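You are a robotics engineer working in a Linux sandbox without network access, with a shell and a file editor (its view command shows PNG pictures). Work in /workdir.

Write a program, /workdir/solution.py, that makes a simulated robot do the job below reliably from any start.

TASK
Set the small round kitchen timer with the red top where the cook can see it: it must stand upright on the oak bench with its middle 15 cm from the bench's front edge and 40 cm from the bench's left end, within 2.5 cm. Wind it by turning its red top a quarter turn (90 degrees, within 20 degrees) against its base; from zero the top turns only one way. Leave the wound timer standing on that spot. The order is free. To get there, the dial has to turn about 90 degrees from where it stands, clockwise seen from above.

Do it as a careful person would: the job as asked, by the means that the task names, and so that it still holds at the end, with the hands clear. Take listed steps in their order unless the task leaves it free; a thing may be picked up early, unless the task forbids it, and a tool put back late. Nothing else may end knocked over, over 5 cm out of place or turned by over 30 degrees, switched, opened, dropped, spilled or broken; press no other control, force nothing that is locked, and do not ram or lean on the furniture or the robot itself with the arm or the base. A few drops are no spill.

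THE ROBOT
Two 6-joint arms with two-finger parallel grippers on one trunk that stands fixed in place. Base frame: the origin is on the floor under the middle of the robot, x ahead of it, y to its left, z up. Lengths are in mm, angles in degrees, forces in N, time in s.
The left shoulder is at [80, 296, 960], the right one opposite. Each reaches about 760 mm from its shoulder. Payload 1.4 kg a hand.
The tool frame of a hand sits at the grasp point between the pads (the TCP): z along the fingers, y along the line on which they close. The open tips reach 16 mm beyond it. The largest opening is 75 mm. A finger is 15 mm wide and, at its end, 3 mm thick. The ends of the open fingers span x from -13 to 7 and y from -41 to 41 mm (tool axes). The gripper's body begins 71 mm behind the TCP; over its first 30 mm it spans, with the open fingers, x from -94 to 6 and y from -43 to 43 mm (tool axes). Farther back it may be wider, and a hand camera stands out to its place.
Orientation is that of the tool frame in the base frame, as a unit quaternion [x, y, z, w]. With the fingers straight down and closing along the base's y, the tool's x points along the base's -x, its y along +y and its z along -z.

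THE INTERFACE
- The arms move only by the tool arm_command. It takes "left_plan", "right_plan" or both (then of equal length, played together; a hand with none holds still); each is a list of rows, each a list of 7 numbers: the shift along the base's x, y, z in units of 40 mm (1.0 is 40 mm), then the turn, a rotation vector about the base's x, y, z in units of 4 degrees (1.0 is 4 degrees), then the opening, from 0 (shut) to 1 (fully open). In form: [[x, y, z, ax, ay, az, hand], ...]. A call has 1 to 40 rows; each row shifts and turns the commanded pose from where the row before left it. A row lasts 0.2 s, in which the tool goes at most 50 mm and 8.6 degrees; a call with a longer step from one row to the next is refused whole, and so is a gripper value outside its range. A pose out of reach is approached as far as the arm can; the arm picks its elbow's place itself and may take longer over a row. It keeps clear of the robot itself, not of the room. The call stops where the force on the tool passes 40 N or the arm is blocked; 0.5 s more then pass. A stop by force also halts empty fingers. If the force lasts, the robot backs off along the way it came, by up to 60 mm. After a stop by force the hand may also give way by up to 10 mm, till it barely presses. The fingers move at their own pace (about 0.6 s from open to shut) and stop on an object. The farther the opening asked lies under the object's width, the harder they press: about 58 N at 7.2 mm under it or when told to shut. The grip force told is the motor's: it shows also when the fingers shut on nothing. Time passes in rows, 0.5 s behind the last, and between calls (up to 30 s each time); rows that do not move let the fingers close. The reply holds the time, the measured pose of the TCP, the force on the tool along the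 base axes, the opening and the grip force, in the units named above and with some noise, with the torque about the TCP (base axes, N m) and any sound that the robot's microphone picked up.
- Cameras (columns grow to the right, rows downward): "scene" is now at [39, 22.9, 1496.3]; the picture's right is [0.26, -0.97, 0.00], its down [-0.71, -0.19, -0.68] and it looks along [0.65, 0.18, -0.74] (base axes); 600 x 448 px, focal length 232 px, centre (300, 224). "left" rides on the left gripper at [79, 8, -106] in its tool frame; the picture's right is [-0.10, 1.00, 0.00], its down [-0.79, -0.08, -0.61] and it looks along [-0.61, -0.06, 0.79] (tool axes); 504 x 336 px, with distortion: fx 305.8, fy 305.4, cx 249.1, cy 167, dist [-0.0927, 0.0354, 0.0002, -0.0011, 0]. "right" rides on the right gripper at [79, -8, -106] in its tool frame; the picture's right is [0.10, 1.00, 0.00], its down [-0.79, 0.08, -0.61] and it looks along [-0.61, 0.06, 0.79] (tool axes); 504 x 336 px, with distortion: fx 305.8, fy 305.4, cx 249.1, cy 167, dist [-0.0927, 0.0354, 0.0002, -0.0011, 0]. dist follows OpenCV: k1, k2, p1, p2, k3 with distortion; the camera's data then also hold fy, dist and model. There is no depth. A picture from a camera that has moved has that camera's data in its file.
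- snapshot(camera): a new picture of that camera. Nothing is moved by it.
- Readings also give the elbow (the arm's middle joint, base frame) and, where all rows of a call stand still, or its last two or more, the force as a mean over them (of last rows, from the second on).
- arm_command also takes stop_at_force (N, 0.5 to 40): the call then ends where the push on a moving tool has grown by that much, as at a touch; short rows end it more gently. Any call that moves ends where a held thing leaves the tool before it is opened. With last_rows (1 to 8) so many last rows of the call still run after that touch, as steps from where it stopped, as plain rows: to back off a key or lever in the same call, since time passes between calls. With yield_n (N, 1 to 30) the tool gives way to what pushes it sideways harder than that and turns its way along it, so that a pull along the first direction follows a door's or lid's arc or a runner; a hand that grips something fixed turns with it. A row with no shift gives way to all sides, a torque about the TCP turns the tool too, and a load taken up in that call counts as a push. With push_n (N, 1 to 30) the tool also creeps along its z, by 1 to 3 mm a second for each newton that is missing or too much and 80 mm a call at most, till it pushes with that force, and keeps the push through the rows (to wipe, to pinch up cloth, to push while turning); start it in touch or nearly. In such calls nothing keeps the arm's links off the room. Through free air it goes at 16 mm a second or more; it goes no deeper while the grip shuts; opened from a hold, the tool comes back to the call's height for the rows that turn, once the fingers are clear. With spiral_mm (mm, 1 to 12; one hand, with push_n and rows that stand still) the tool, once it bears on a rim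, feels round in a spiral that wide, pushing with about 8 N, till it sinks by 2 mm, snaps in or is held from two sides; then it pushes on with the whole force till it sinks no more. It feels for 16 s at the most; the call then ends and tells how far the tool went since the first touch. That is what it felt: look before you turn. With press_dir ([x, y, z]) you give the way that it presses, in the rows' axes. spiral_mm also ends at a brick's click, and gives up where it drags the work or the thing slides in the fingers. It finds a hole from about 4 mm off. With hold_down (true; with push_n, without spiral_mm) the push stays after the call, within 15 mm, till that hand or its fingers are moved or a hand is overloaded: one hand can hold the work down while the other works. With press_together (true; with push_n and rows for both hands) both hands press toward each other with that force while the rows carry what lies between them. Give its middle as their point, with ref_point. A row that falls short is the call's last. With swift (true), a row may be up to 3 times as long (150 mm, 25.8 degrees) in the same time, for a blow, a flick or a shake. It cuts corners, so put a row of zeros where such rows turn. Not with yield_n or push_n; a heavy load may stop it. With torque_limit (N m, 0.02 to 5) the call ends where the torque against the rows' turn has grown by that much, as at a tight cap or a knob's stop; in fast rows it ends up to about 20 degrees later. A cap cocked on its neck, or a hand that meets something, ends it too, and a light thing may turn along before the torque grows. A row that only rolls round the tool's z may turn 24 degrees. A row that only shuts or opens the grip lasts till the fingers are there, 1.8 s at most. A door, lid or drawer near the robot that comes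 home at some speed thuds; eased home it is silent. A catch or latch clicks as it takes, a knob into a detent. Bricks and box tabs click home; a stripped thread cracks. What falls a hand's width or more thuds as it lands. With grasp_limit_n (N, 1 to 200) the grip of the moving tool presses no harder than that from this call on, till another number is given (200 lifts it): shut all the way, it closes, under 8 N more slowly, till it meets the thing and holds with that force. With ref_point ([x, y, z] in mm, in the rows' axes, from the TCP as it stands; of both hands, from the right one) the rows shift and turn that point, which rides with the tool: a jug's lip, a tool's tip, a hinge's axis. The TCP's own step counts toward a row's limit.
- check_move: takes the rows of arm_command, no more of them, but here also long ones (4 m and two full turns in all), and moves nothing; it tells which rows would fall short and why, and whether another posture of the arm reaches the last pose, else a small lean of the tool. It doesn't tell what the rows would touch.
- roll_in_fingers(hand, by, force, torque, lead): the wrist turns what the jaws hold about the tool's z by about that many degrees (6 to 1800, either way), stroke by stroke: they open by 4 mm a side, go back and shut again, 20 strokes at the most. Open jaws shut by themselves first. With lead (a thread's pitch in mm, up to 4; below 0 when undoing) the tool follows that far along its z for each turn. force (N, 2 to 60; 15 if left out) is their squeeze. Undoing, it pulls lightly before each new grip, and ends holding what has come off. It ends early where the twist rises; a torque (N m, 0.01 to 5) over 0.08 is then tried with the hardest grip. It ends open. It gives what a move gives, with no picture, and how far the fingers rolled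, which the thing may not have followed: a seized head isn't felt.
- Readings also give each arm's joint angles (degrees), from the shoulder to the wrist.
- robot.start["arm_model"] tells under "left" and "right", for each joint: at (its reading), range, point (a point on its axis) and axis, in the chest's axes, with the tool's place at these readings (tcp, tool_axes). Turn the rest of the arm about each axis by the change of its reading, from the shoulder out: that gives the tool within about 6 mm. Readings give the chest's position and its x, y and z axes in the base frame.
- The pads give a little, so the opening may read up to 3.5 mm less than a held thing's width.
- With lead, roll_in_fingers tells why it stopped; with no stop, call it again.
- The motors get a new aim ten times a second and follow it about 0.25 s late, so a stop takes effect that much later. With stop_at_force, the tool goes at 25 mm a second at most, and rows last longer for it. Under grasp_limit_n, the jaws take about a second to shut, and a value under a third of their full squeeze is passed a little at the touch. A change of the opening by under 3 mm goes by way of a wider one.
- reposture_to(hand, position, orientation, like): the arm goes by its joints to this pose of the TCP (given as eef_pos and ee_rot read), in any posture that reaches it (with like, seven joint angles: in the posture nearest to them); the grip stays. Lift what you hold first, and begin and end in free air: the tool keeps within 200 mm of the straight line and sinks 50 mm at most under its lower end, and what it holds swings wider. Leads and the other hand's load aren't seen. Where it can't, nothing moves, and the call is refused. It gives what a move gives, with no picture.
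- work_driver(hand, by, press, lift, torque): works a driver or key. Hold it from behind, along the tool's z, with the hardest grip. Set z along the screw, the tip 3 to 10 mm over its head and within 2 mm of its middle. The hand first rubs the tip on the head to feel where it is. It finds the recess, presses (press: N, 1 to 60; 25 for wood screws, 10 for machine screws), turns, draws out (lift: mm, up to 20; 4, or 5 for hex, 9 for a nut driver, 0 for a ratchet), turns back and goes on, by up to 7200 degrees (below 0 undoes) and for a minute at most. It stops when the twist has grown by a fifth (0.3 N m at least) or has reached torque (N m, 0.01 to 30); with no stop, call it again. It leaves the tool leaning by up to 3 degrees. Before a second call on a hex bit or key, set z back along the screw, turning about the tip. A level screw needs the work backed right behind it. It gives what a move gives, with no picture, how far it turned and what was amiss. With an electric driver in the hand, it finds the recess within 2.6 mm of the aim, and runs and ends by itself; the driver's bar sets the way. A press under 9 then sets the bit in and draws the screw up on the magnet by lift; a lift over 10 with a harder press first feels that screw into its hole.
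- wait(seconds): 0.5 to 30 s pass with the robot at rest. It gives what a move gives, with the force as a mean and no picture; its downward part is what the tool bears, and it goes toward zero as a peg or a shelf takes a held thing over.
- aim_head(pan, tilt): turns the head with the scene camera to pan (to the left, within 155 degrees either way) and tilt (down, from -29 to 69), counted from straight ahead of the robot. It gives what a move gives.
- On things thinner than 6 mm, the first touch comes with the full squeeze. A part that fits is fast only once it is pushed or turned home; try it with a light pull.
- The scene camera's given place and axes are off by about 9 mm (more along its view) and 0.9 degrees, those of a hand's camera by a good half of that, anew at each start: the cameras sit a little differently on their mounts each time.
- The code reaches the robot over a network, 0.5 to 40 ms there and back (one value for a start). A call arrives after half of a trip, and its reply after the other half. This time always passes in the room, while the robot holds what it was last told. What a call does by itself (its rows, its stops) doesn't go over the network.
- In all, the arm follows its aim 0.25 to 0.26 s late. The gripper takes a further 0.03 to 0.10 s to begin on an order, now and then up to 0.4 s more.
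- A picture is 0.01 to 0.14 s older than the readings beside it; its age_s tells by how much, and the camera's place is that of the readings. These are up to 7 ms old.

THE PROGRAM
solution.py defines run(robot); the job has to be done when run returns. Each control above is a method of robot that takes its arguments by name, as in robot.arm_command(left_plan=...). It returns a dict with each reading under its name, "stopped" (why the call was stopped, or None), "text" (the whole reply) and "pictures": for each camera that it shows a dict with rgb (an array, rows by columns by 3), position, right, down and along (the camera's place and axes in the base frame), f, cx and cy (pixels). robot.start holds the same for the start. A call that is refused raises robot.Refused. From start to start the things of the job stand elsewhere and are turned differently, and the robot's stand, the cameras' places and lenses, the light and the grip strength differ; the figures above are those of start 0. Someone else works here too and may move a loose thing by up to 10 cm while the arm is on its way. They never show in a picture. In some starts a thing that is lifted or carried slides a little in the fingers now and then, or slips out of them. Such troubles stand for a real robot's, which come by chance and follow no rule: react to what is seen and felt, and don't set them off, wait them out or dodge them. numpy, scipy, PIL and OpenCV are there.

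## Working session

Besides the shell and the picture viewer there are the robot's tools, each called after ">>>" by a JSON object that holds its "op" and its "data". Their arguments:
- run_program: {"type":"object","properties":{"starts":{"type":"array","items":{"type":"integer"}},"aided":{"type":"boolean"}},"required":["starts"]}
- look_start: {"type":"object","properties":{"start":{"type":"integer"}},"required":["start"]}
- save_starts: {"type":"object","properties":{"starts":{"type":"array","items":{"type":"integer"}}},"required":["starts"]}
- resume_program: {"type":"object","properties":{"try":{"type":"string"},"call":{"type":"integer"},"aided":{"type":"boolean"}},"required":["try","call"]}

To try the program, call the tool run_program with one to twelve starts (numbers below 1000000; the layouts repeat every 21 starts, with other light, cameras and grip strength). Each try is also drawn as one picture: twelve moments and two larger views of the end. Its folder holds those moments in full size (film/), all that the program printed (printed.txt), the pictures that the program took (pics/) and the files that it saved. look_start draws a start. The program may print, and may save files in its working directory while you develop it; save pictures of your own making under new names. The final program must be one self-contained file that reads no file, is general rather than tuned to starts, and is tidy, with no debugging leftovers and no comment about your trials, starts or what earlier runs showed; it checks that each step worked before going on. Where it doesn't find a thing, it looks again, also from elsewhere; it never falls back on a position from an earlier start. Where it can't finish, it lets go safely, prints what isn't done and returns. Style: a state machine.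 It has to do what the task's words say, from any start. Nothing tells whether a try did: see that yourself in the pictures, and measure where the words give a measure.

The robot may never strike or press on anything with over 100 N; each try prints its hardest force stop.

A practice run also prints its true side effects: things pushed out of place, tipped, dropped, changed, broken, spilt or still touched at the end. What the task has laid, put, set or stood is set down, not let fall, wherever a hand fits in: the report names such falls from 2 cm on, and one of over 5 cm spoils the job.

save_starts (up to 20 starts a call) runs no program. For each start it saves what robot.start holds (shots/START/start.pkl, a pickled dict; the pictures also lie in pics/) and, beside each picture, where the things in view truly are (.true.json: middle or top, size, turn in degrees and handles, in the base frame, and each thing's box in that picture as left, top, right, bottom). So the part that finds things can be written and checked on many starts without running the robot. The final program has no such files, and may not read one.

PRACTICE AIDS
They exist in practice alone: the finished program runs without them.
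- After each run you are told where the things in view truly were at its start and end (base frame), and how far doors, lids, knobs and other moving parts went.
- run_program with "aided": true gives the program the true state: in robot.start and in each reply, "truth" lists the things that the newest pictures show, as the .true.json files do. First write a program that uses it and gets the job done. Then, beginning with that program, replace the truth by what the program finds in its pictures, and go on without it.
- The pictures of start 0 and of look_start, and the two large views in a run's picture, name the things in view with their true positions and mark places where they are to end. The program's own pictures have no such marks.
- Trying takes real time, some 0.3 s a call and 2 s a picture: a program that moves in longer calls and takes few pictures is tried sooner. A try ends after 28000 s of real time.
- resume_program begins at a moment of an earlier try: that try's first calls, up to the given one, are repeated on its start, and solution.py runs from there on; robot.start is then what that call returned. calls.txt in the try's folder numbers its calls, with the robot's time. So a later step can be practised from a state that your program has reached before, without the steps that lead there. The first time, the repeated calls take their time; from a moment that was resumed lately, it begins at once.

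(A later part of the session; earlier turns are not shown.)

>>> {"op": "run_program", "data": {"starts": [1008,1009,1010,1011,1012,1013,1014,1015,1016,1017,1018]}}

```text
start 1008: the program ran to its end; ended at 142 s after 133 calls; force stops 0; side effects: none; picture: runs/017_start1008/film.png
truly, at the start (base frame, mm): kitchen timer middle [646.0, -139.0, 921.0], turned -91.0 degrees; oak bench middle [720.0, -370.0, 887.0], turned -90.0 degrees; dial middle [646.0, -139.0, 952.0], turned to 0.0 degrees (shut 0.0, open 355.0); top drawer middle [567.0, -350.0, 779.0], slid to 0.0 (shut 0.0, open 475.0); second drawer middle [567.0, -350.0, 635.0], slid to 0.0 (shut 0.0, open 475.0); kettle switch middle [673.0, 303.0, 942.0], turned to 0.0 degrees (shut 0.0, open 14.0); bench cupboard door middle [369.0, 237.0, 510.0], turned to 0.0 degrees (shut 0.0, open 108.0); toaster browning dial middle [652.0, 50.0, 942.0], turned to 100.0 degrees (shut 0.0, open 250.0)
truly, at the end (base frame, mm): kitchen timer middle [498.0, 143.0, 921.0], turned -114.0 degrees; oak bench middle [720.0, -370.0, 887.0], turned -90.0 degrees; dial middle [498.0, 143.0, 952.0], turned to 90.6 degrees (shut 0.0, open 355.0)
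truly, parts that move: dial turns from 0 (shut) to 355 (open) degrees: 0 at the start, 0 to 94.1 on the way, 90.6 at the end; top drawer slides from 0 (shut) to 475 (open) mm: 0 at the start, 0 to 0 on the way, 0 at the end; second drawer slides from 0 (shut) to 475 (open) mm: 0 at the start, 0 to 0 on the way, 0 at the end; kettle switch turns from 0 (shut) to 14 (open) degrees: 0 at the start, 0 to 0 on the way, 0 at the end; bench cupboard door turns from 0 (shut) to 108 (open) degrees: 0 at the start, 0 to 0 on the way, 0 at the end; toaster browning dial turns from 0 (shut) to 250 (open) degrees: 100 at the start, 100 to 100 on the way, 100 at the end; pepper mill head turns from 0 (shut) to 360 (open) degrees: -0 at the start, -0 to -0 on the way, -0 at the end; kitchen scale tare button slides from 0 (shut) to 2 (open) mm: -0 at the start, -0 to -0 on the way, -0 at the end
The timer stands 323 mm from its spot and is wound by 0 degrees.
The timer stands 56 mm from its spot and is wound by 0 degrees.
The timer stands 60 mm from its spot and is wound by 95 degrees.
The timer stands 6 mm from its spot and is wound by 91 degrees.
Done.

start 1009: the program ran to its end; ended at 169 s after 149 calls; force stops 0; side effects: none; picture: runs/017_start1009/film.png
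truly, at the start (base frame, mm): kitchen timer middle [542.0, -230.0, 921.0], turned -90.0 degrees; oak bench middle [770.0, -420.0, 887.0], turned -90.0 degrees; dial middle [542.0, -230.0, 952.0], turned to 0.0 degrees (shut 0.0, open 355.0); top drawer middle [617.0, -400.0, 779.0], slid to 0.0 (shut 0.0, open 475.0); pepper mill middle [672.0, -350.0, 981.0], turned -90.0 degrees; bench cupboard door middle [419.0, 187.0, 510.0], turned to 0.0 degrees (shut 0.0, open 108.0); second drawer middle [617.0, -400.0, 635.0], slid to 0.0 (shut 0.0, open 475.0); pepper mill head middle [672.0, -350.0, 1087.0], turned to 0.0 degrees (shut 0.0, open 360.0); kettle switch middle [723.0, 253.0, 942.0], turned to 0.0 degrees (shut 0.0, open 14.0)
truly, at the end (base frame, mm): kitchen timer middle [546.0, 92.0, 921.0], turned -119.0 degrees; oak bench middle [770.0, -420.0, 887.0], turned -90.0 degrees; dial middle [546.0, 92.0, 952.0], turned to 89.9 degrees (shut 0.0, open 355.0)
truly, parts that move: dial turns from 0 (shut) to 355 (open) degrees: 0 at the start, 0 to 93.4 on the way, 89.9 at the end; top drawer slides from 0 (shut) to 475 (open) mm: 0 at the start, 0 to 0 on the way, 0 at the end; bench cupboard door turns from 0 (shut) to 108 (open) degrees: 0 at the start, 0 to 0 on the way, 0 at the end; second drawer slides from 0 (shut) to 475 (open) mm: 0 at the start, 0 to 0 on the way, 0 at the end; pepper mill head turns from 0 (shut) to 360 (open) degrees: 0 at the start, 0 to 0 on the way, 0 at the end; kettle switch turns from 0 (shut) to 14 (open) degrees: 0 at the start, 0 to 0 on the way, 0 at the end; toaster browning dial turns from 0 (shut) to 250 (open) degrees: 100 at the start, 100 to 100 on the way, 100 at the end; toaster cancel button slides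 from 0 (shut) to 2 (open) mm: -0 at the start, -0 to -0 on the way, -0 at the end
The timer stands 324 mm from its spot and is wound by 0 degrees.
close_in: the timer is 56 mm from where it was
The timer stands 329 mm from its spot and is wound by 1 degrees.
The timer stands 181 mm from its spot and is wound by 11 degrees.
The timer stands 182 mm from its spot and is wound by 94 degrees.
The timer stands 6 mm from its spot and is wound by 91 degrees.
Done.

start 1010: the program ran to its end; ended at 135 s after 118 calls; force stops 0; side effects: none; picture: runs/017_start1010/film.png
truly, at the start (base frame, mm): kitchen timer middle [605.0, -296.0, 921.0], turned -132.0 degrees; oak bench middle [720.0, -370.0, 887.0], turned -90.0 degrees; dial middle [605.0, -296.0, 952.0], turned to 0.0 degrees (shut 0.0, open 355.0); top drawer middle [567.0, -350.0, 779.0], slid to 0.0 (shut 0.0, open 475.0); second drawer middle [567.0, -350.0, 635.0], slid to 0.0 (shut 0.0, open 475.0); kettle switch middle [673.0, 303.0, 942.0], turned to 0.0 degrees (shut 0.0, open 14.0); bench cupboard door middle [369.0, 237.0, 510.0], turned to 0.0 degrees (shut 0.0, open 108.0)
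truly, at the end (base frame, mm): kitchen timer middle [495.0, 143.0, 921.0], turned -84.0 degrees; oak bench middle [720.0, -370.0, 887.0], turned -90.0 degrees; dial middle [495.0, 143.0, 952.0], turned to 90.3 degrees (shut 0.0, open 355.0)
truly, parts that move: dial turns from 0 (shut) to 355 (open) degrees: 0 at the start, 0 to 93.9 on the way, 90.3 at the end; top drawer slides from 0 (shut) to 475 (open) mm: 0 at the start, 0 to 0 on the way, 0 at the end; second drawer slides from 0 (shut) to 475 (open) mm: 0 at the start, 0 to 0 on the way, 0 at the end; kettle switch turns from 0 (shut) to 14 (open) degrees: 0 at the start, 0 to 0 on the way, 0 at the end; bench cupboard door turns from 0 (shut) to 108 (open) degrees: 0 at the start, 0 to 0 on the way, 0 at the end; kitchen scale tare button slides from 0 (shut) to 2 (open) mm: -0 at the start, -0 to -0 on the way, -0 at the end; pepper mill head turns from 0 (shut) to 360 (open) degrees: -0 at the start, -0 to -0 on the way, -0 at the end; toaster browning dial turns from 0 (shut) to 250 (open) degrees: 100 at the start, 100 to 100 on the way, 100 at the end
The timer stands 454 mm from its spot and is wound by 0 degrees.
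come_in: the timer is 52 mm from where it was
The timer stands 453 mm from its spot and is wound by 0 degrees.
The timer stands 58 mm from its spot and is wound by -1 degrees.
The timer stands 59 mm from its spot and is wound by 93 degrees.
The timer stands 4 mm from its spot and is wound by 91 degrees.
Done.

start 1011: the program ran to its end; ended at 193 s after 176 calls; force stops 0; side effects: none; picture: runs/017_start1011/film.png
truly, at the start (base frame, mm): kitchen timer middle [621.0, -138.0, 921.0], turned -16.0 degrees; oak bench middle [670.0, -370.0, 887.0], turned -90.0 degrees; dial middle [621.0, -138.0, 952.0], turned to 0.0 degrees (shut 0.0, open 355.0); kettle switch middle [623.0, 303.0, 942.0], turned to 0.0 degrees (shut 0.0, open 14.0); top drawer middle [517.0, -350.0, 779.0], slid to 0.0 (shut 0.0, open 475.0); toaster browning dial middle [602.0, 50.0, 942.0], turned to 100.0 degrees (shut 0.0, open 250.0); kettle middle [720.0, 327.0, 1018.0], turned -90.0 degrees; kettle lid middle [721.0, 355.0, 1119.0], turned to -0.0 degrees (shut 0.0, open 82.0); kettle base middle [720.0, 358.0, 915.0], turned -90.0 degrees
truly, at the end (base frame, mm): kitchen timer middle [445.0, 134.0, 921.0], turned -114.0 degrees; oak bench middle [670.0, -370.0, 887.0], turned -90.0 degrees; dial middle [445.0, 134.0, 952.0], turned to 90.9 degrees (shut 0.0, open 355.0); kitchen scale tare button middle [569.0, -626.0, 923.0], slid to -0.0 (shut 0.0, open 2.0); top drawer middle [517.0, -350.0, 779.0], slid to 0.0 (shut 0.0, open 475.0); dishwasher power button middle [312.0, -855.0, 771.0], slid to -0.0 (shut 0.0, open 2.0)
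truly, parts that move: dial turns from 0 (shut) to 355 (open) degrees: 0 at the start, 0 to 94.4 on the way, 90.9 at the end; kettle switch turns from 0 (shut) to 14 (open) degrees: 0 at the start, 0 to 0 on the way, 0 at the end; top drawer slides from 0 (shut) to 475 (open) mm: 0 at the start, 0 to 0 on the way, 0 at the end; toaster browning dial turns from 0 (shut) to 250 (open) degrees: 100 at the start, 100 to 100 on the way, 100 at the end; kettle lid turns from 0 (shut) to 82 (open) degrees: -0 at the start, -0 to -0 on the way, -0 at the end; pepper mill head turns from 0 (shut) to 360 (open) degrees: -0 at the start, -0 to -0 on the way, -0 at the end; second drawer slides from 0 (shut) to 475 (open) mm: 0 at the start, 0 to 0 on the way, 0 at the end; kitchen scale tare button slides from 0 (shut) to 2 (open) mm: -0 at the start, -0 to -0 on the way, -0 at the end
The timer stands 333 mm from its spot and is wound by 0 degrees.
close_in: the timer is 70 mm from where it was
The timer stands 295 mm from its spot and is wound by 3 degrees.
The timer stands 13 mm from its spot and is wound by 2 degrees.
The timer stands 16 mm from its spot and is wound by 96 degrees.
The timer stands 2 mm from its spot and is wound by 92 degrees.
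Done.

start 1012: the program ran to its end; ended at 140 s after 128 calls; force stops 0; side effects: none; picture: runs/017_start1012/film.png
truly, at the start (base frame, mm): kitchen timer middle [628.0, -268.0, 921.0], turned 162.0 degrees; oak bench middle [720.0, -370.0, 887.0], turned -90.0 degrees; dial middle [628.0, -268.0, 952.0], turned to 0.0 degrees (shut 0.0, open 355.0); top drawer middle [567.0, -350.0, 779.0], slid to 0.0 (shut 0.0, open 475.0); second drawer middle [567.0, -350.0, 635.0], slid to 0.0 (shut 0.0, open 475.0); kettle switch middle [673.0, 303.0, 942.0], turned to 0.0 degrees (shut 0.0, open 14.0); bench cupboard door middle [369.0, 237.0, 510.0], turned to 0.0 degrees (shut 0.0, open 108.0); kitchen scale tare button middle [619.0, -626.0, 923.0], slid to -0.0 (shut 0.0, open 2.0)
truly, at the end (base frame, mm): kitchen timer middle [495.0, 141.0, 921.0], turned -109.0 degrees; oak bench middle [720.0, -370.0, 887.0], turned -90.0 degrees; dial middle [495.0, 141.0, 952.0], turned to 90.9 degrees (shut 0.0, open 355.0)
truly, parts that move: dial turns from 0 (shut) to 355 (open) degrees: 0 at the start, 0 to 94.5 on the way, 90.9 at the end; top drawer slides from 0 (shut) to 475 (open) mm: 0 at the start, 0 to 0 on the way, 0 at the end; second drawer slides from 0 (shut) to 475 (open) mm: 0 at the start, 0 to 0 on the way, 0 at the end; kettle switch turns from 0 (shut) to 14 (open) degrees: 0 at the start, 0 to 0 on the way, 0 at the end; bench cupboard door turns from 0 (shut) to 108 (open) degrees: 0 at the start, 0 to 0 on the way, 0 at the end; kitchen scale tare button slides from 0 (shut) to 2 (open) mm: -0 at the start, -0 to -0 on the way, -0 at the end; pepper mill head turns from 0 (shut) to 360 (open) degrees: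 -0 at the start, -0 to -0 on the way, -0 at the end; toaster browning dial turns from 0 (shut) to 250 (open) degrees: 100 at the start, 100 to 100 on the way, 100 at the end
The timer stands 433 mm from its spot and is wound by 0 degrees.
The timer stands 58 mm from its spot and is wound by 0 degrees.
The timer stands 59 mm from its spot and is wound by 95 degrees.
The timer stands 4 mm from its spot and is wound by 91 degrees.
Done.

start 1013: the program ran to its end; ended at 178 s after 164 calls; force stops 0; side effects: none; picture: runs/017_start1013/film.png
truly, at the start (base frame, mm): kitchen timer middle [640.0, -272.0, 921.0], turned 27.0 degrees; oak bench middle [720.0, -370.0, 887.0], turned -90.0 degrees; dial middle [640.0, -272.0, 952.0], turned to 0.0 degrees (shut 0.0, open 355.0); top drawer middle [567.0, -350.0, 779.0], slid to 0.0 (shut 0.0, open 475.0); second drawer middle [567.0, -350.0, 635.0], slid to 0.0 (shut 0.0, open 475.0); kettle switch middle [673.0, 303.0, 942.0], turned to 0.0 degrees (shut 0.0, open 14.0); bench cupboard door middle [369.0, 237.0, 510.0], turned to 0.0 degrees (shut 0.0, open 108.0); kitchen scale tare button middle [619.0, -626.0, 923.0], slid to -0.0 (shut 0.0, open 2.0)
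truly, at the end (base frame, mm): kitchen timer middle [494.0, 140.0, 921.0], turned -109.0 degrees; oak bench middle [720.0, -370.0, 887.0], turned -90.0 degrees; dial middle [494.0, 140.0, 952.0], turned to 88.6 degrees (shut 0.0, open 355.0)
truly, parts that move: dial turns from 0 (shut) to 355 (open) degrees: 0 at the start, 0 to 92.3 on the way, 88.6 at the end; top drawer slides from 0 (shut) to 475 (open) mm: 0 at the start, 0 to 0 on the way, 0 at the end; second drawer slides from 0 (shut) to 475 (open) mm: 0 at the start, 0 to 0 on the way, 0 at the end; kettle switch turns from 0 (shut) to 14 (open) degrees: 0 at the start, 0 to 0 on the way, 0 at the end; bench cupboard door turns from 0 (shut) to 108 (open) degrees: 0 at the start, 0 to 0 on the way, 0 at the end; kitchen scale tare button slides from 0 (shut) to 2 (open) mm: -0 at the start, -0 to -0 on the way, -0 at the end; toaster browning dial turns from 0 (shut) to 250 (open) degrees: 100 at the start, 100 to 100 on the way, 100 at the end; pepper mill head turns from 0 (shut) to 360 (open) degrees: -0 at the start, -0 to -0 on the way, -0 at the end
The timer stands 442 mm from its spot and is wound by 0 degrees.
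The timer stands 52 mm from its spot and is wound by 0 degrees.
The timer stands 49 mm from its spot and is wound by 93 degrees.
The timer stands 3 mm from its spot and is wound by 89 degrees.
Done.

start 1014: the program ran to its end; ended at 155 s after 142 calls; force stops 0; side effects: none; picture: runs/017_start1014/film.png
truly, at the start (base frame, mm): kitchen timer middle [651.0, -262.0, 921.0], turned 97.0 degrees; oak bench middle [720.0, -370.0, 887.0], turned -90.0 degrees; dial middle [651.0, -262.0, 952.0], turned to 0.0 degrees (shut 0.0, open 355.0); top drawer middle [567.0, -350.0, 779.0], slid to 0.0 (shut 0.0, open 475.0); second drawer middle [567.0, -350.0, 635.0], slid to 0.0 (shut 0.0, open 475.0); kettle switch middle [673.0, 303.0, 942.0], turned to 0.0 degrees (shut 0.0, open 14.0); bench cupboard door middle [369.0, 237.0, 510.0], turned to 0.0 degrees (shut 0.0, open 108.0); kitchen scale tare button middle [619.0, -626.0, 923.0], slid to -0.0 (shut 0.0, open 2.0)
truly, at the end (base frame, mm): kitchen timer middle [495.0, 142.0, 921.0], turned -110.0 degrees; oak bench middle [720.0, -370.0, 887.0], turned -90.0 degrees; dial middle [495.0, 142.0, 952.0], turned to 88.9 degrees (shut 0.0, open 355.0)
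truly, parts that move: dial turns from 0 (shut) to 355 (open) degrees: 0 at the start, 0 to 92.3 on the way, 88.9 at the end; top drawer slides from 0 (shut) to 475 (open) mm: 0 at the start, 0 to 0 on the way, 0 at the end; second drawer slides from 0 (shut) to 475 (open) mm: 0 at the start, 0 to 0 on the way, 0 at the end; kettle switch turns from 0 (shut) to 14 (open) degrees: 0 at the start, 0 to 0 on the way, 0 at the end; bench cupboard door turns from 0 (shut) to 108 (open) degrees: 0 at the start, 0 to 0 on the way, 0 at the end; kitchen scale tare button slides from 0 (shut) to 2 (open) mm: -0 at the start, -0 to -0 on the way, -0 at the end; pepper mill head turns from 0 (shut) to 360 (open) degrees: -0 at the start, -0 to -0 on the way, -0 at the end; toaster browning dial turns from 0 (shut) to 250 (open) degrees: 100 at the start, 100 to 100 on the way, 100 at the end
The timer stands 436 mm from its spot and is wound by 0 degrees.
The timer stands 56 mm from its spot and is wound by 0 degrees.
The timer stands 53 mm from its spot and is wound by 93 degrees.
The timer stands 4 mm from its spot and is wound by 89 degrees.
Done.

start 1015: the program ran to its end; ended at 155 s after 140 calls; force stops 0; side effects: none; picture: runs/017_start1015/film.png
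truly, at the start (base frame, mm): kitchen timer middle [568.0, -125.0, 921.0], turned -49.0 degrees; oak bench middle [670.0, -320.0, 887.0], turned -90.0 degrees; dial middle [568.0, -125.0, 952.0], turned to 0.0 degrees (shut 0.0, open 355.0); kettle switch middle [623.0, 353.0, 942.0], turned to 0.0 degrees (shut 0.0, open 14.0); kitchen scale tare button middle [569.0, -576.0, 923.0], slid to -0.0 (shut 0.0, open 2.0); toaster browning dial middle [602.0, 100.0, 942.0], turned to 100.0 degrees (shut 0.0, open 250.0); top drawer middle [517.0, -300.0, 779.0], slid to 0.0 (shut 0.0, open 475.0); kettle middle [720.0, 377.0, 1018.0], turned -90.0 degrees; dishwasher power button middle [312.0, -805.0, 771.0], slid to -0.0 (shut 0.0, open 2.0); kettle lid middle [721.0, 405.0, 1119.0], turned to -0.0 degrees (shut 0.0, open 82.0); toaster lever middle [711.0, 130.0, 1030.0], slid to -0.0 (shut 0.0, open 76.0); kettle base middle [720.0, 408.0, 915.0], turned -90.0 degrees; kitchen scale middle [660.0, -530.0, 913.0], turned -96.0 degrees
truly, at the end (base frame, mm): kitchen timer middle [443.0, 192.0, 921.0], turned -106.0 degrees; oak bench middle [670.0, -320.0, 887.0], turned -90.0 degrees; dial middle [443.0, 192.0, 952.0], turned to 91.5 degrees (shut 0.0, open 355.0); dishwasher power button middle [312.0, -805.0, 771.0], slid to -0.0 (shut 0.0, open 2.0); kitchen scale tare button middle [569.0, -576.0, 923.0], slid to -0.0 (shut 0.0, open 2.0); dishwasher program dial middle [303.0, -865.0, 777.0], turned to 0.0 degrees (shut 0.0, open 240.0)
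truly, parts that move: dial turns from 0 (shut) to 355 (open) degrees: 0 at the start, 0 to 94.8 on the way, 91.5 at the end; kettle switch turns from 0 (shut) to 14 (open) degrees: 0 at the start, 0 to 0 on the way, 0 at the end; kitchen scale tare button slides from 0 (shut) to 2 (open) mm: -0 at the start, -0 to -0 on the way, -0 at the end; toaster browning dial turns from 0 (shut) to 250 (open) degrees: 100 at the start, 100 to 100 on the way, 100 at the end; top drawer slides from 0 (shut) to 475 (open) mm: 0 at the start, 0 to 0 on the way, 0 at the end; dishwasher power button slides from 0 (shut) to 2 (open) mm: -0 at the start, -0 to -0 on the way, -0 at the end; kettle lid turns from 0 (shut) to 82 (open) degrees: -0 at the start, -0 to -0 on the way, -0 at the end; toaster lever slides from 0 (shut) to 76 (open) mm: -0 at the start, -0 to -0 on the way, -0 at the end
The timer stands 342 mm from its spot and is wound by 0 degrees.
come_in: the timer is 62 mm from where it was
The timer stands 411 mm from its spot and is wound by 0 degrees.
The timer stands 7 mm from its spot and is wound by 1 degrees.
The timer stands 14 mm from its spot and is wound by 96 degrees.
The timer stands 3 mm from its spot and is wound by 92 degrees.
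Done.

start 1016: the program ran to its end; ended at 179 s after 166 calls; force stops 0; side effects: none; picture: runs/017_start1016/film.png
truly, at the start (base frame, mm): kitchen timer middle [557.0, -334.0, 921.0], turned -2.0 degrees; oak bench middle [670.0, -370.0, 887.0], turned -90.0 degrees; dial middle [557.0, -334.0, 952.0], turned to 0.0 degrees (shut 0.0, open 355.0); kettle switch middle [623.0, 303.0, 942.0], turned to 0.0 degrees (shut 0.0, open 14.0); kitchen scale tare button middle [569.0, -626.0, 923.0], slid to -0.0 (shut 0.0, open 2.0); top drawer middle [517.0, -350.0, 779.0], slid to 0.0 (shut 0.0, open 475.0); toaster browning dial middle [602.0, 50.0, 942.0], turned to 100.0 degrees (shut 0.0, open 250.0); kettle middle [720.0, 327.0, 1018.0], turned -90.0 degrees; kettle lid middle [721.0, 355.0, 1119.0], turned to -0.0 degrees (shut 0.0, open 82.0); kettle base middle [720.0, 358.0, 915.0], turned -90.0 degrees
truly, at the end (base frame, mm): kitchen timer middle [442.0, 142.0, 921.0], turned -116.0 degrees; oak bench middle [670.0, -370.0, 887.0], turned -90.0 degrees; dial middle [442.0, 142.0, 952.0], turned to 88.8 degrees (shut 0.0, open 355.0); kitchen scale tare button middle [569.0, -626.0, 923.0], slid to -0.0 (shut 0.0, open 2.0); dishwasher power button middle [312.0, -855.0, 771.0], slid to -0.0 (shut 0.0, open 2.0)
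truly, parts that move: dial turns from 0 (shut) to 355 (open) degrees: 0 at the start, 0 to 92.2 on the way, 88.8 at the end; kettle switch turns from 0 (shut) to 14 (open) degrees: 0 at the start, 0 to 0 on the way, 0 at the end; kitchen scale tare button slides from 0 (shut) to 2 (open) mm: -0 at the start, -0 to -0 on the way, -0 at the end; top drawer slides from 0 (shut) to 475 (open) mm: 0 at the start, 0 to 0 on the way, 0 at the end; toaster browning dial turns from 0 (shut) to 250 (open) degrees: 100 at the start, 100 to 100 on the way, 100 at the end; kettle lid turns from 0 (shut) to 82 (open) degrees: -0 at the start, -0 to -0 on the way, -0 at the end; pepper mill head turns from 0 (shut) to 360 (open) degrees: -0 at the start, -0 to -0 on the way, -0 at the end; second drawer slides from 0 (shut) to 475 (open) mm: 0 at the start, 0 to 0 on the way, 0 at the end
The timer stands 493 mm from its spot and is wound by 0 degrees.
The timer stands 15 mm from its spot and is wound by 0 degrees.
The timer stands 18 mm from its spot and is wound by 93 degrees.
The timer stands 2 mm from its spot and is wound by 89 degrees.
Done.

start 1017: the program ran to its end; ended at 146 s after 137 calls; force stops 0; side effects: none; picture: runs/017_start1017/film.png
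truly, at the start (base frame, mm): kitchen timer middle [520.0, -180.0, 921.0], turned -90.0 degrees; oak bench middle [720.0, -370.0, 887.0], turned -90.0 degrees; dial middle [520.0, -180.0, 952.0], turned to 0.0 degrees (shut 0.0, open 355.0); top drawer middle [567.0, -350.0, 779.0], slid to 0.0 (shut 0.0, open 475.0); second drawer middle [567.0, -350.0, 635.0], slid to 0.0 (shut 0.0, open 475.0); pepper mill middle [650.0, -300.0, 981.0], turned -90.0 degrees; bench cupboard door middle [369.0, 237.0, 510.0], turned to 0.0 degrees (shut 0.0, open 108.0); kettle switch middle [673.0, 303.0, 942.0], turned to 0.0 degrees (shut 0.0, open 14.0); toaster browning dial middle [652.0, 50.0, 942.0], turned to 100.0 degrees (shut 0.0, open 250.0); pepper mill head middle [650.0, -300.0, 1087.0], turned to -0.0 degrees (shut 0.0, open 360.0)
truly, at the end (base frame, mm): kitchen timer middle [493.0, 143.0, 921.0], turned -108.0 degrees; oak bench middle [720.0, -370.0, 887.0], turned -90.0 degrees; dial middle [493.0, 143.0, 952.0], turned to 88.1 degrees (shut 0.0, open 355.0)
truly, parts that move: dial turns from 0 (shut) to 355 (open) degrees: 0 at the start, 0 to 91.5 on the way, 88.1 at the end; top drawer slides from 0 (shut) to 475 (open) mm: 0 at the start, 0 to 0 on the way, 0 at the end; second drawer slides from 0 (shut) to 475 (open) mm: 0 at the start, 0 to 0 on the way, 0 at the end; bench cupboard door turns from 0 (shut) to 108 (open) degrees: 0 at the start, 0 to 0 on the way, 0 at the end; kettle switch turns from 0 (shut) to 14 (open) degrees: 0 at the start, 0 to 0 on the way, 0 at the end; toaster browning dial turns from 0 (shut) to 250 (open) degrees: 100 at the start, 100 to 100 on the way, 100 at the end; pepper mill head turns from 0 (shut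) to 360 (open) degrees: -0 at the start, -0 to -0 on the way, -0 at the end; kitchen scale tare button slides from 0 (shut) to 2 (open) mm: -0 at the start, -0 to -0 on the way, -0 at the end
The timer stands 325 mm from its spot and is wound by 0 degrees.
The timer stands 55 mm from its spot and is wound by 0 degrees.
The timer stands 59 mm from its spot and is wound by 93 degrees.
The timer stands 3 mm from its spot and is wound by 88 degrees.
Done.

start 1018: the program ran to its end; ended at 157 s after 145 calls; force stops 0; side effects: none; picture: runs/017_start1018/film.png
truly, at the start (base frame, mm): kitchen timer middle [549.0, -154.0, 921.0], turned -18.0 degrees; oak bench middle [670.0, -320.0, 887.0], turned -90.0 degrees; dial middle [549.0, -154.0, 952.0], turned to 0.0 degrees (shut 0.0, open 355.0); kettle switch middle [623.0, 353.0, 942.0], turned to 0.0 degrees (shut 0.0, open 14.0); toaster browning dial middle [602.0, 100.0, 942.0], turned to 100.0 degrees (shut 0.0, open 250.0); kitchen scale tare button middle [569.0, -576.0, 923.0], slid to -0.0 (shut 0.0, open 2.0); top drawer middle [517.0, -300.0, 779.0], slid to 0.0 (shut 0.0, open 475.0); pepper mill head middle [593.0, -250.0, 1087.0], turned to -0.0 degrees (shut 0.0, open 360.0); pepper mill middle [593.0, -250.0, 981.0], turned -90.0 degrees; kettle middle [720.0, 377.0, 1018.0], turned -90.0 degrees; kettle lid middle [721.0, 405.0, 1119.0], turned to -0.0 degrees (shut 0.0, open 82.0); toaster lever middle [711.0, 130.0, 1030.0], slid to -0.0 (shut 0.0, open 76.0); kettle base middle [720.0, 408.0, 915.0], turned -90.0 degrees; kitchen scale middle [660.0, -530.0, 913.0], turned -96.0 degrees; mug middle [605.0, -700.0, 951.0], turned -110.0 degrees
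truly, at the end (base frame, mm): kitchen timer middle [446.0, 198.0, 921.0], turned -105.0 degrees; oak bench middle [670.0, -320.0, 887.0], turned -90.0 degrees; dial middle [446.0, 198.0, 952.0], turned to 92.7 degrees (shut 0.0, open 355.0); kitchen scale tare button middle [569.0, -576.0, 923.0], slid to -0.0 (shut 0.0, open 2.0); dishwasher power button middle [312.0, -805.0, 771.0], slid to -0.0 (shut 0.0, open 2.0); dishwasher program dial middle [303.0, -865.0, 777.0], turned to 0.0 degrees (shut 0.0, open 240.0)
truly, parts that move: dial turns from 0 (shut) to 355 (open) degrees: 0 at the start, 0 to 93.8 on the way, 92.7 at the end; kettle switch turns from 0 (shut) to 14 (open) degrees: 0 at the start, 0 to 0 on the way, 0 at the end; toaster browning dial turns from 0 (shut) to 250 (open) degrees: 100 at the start, 100 to 100 on the way, 100 at the end; kitchen scale tare button slides from 0 (shut) to 2 (open) mm: -0 at the start, -0 to -0 on the way, -0 at the end; top drawer slides from 0 (shut) to 475 (open) mm: 0 at the start, 0 to 0 on the way, 0 at the end; pepper mill head turns from 0 (shut) to 360 (open) degrees: -0 at the start, -0 to -0 on the way, -0 at the end; kettle lid turns from 0 (shut) to 82 (open) degrees: -0 at the start, -0 to -0 on the way, -0 at the end; toaster lever slides from 0 (shut) to 76 (open) mm: -0 at the start, -0 to -0 on the way, -0 at the end
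The timer stands 363 mm from its spot and is wound by 0 degrees.
The timer stands 9 mm from its spot and is wound by 0 degrees.
The timer stands 12 mm from its spot and is wound by 95 degrees.
Done.
```

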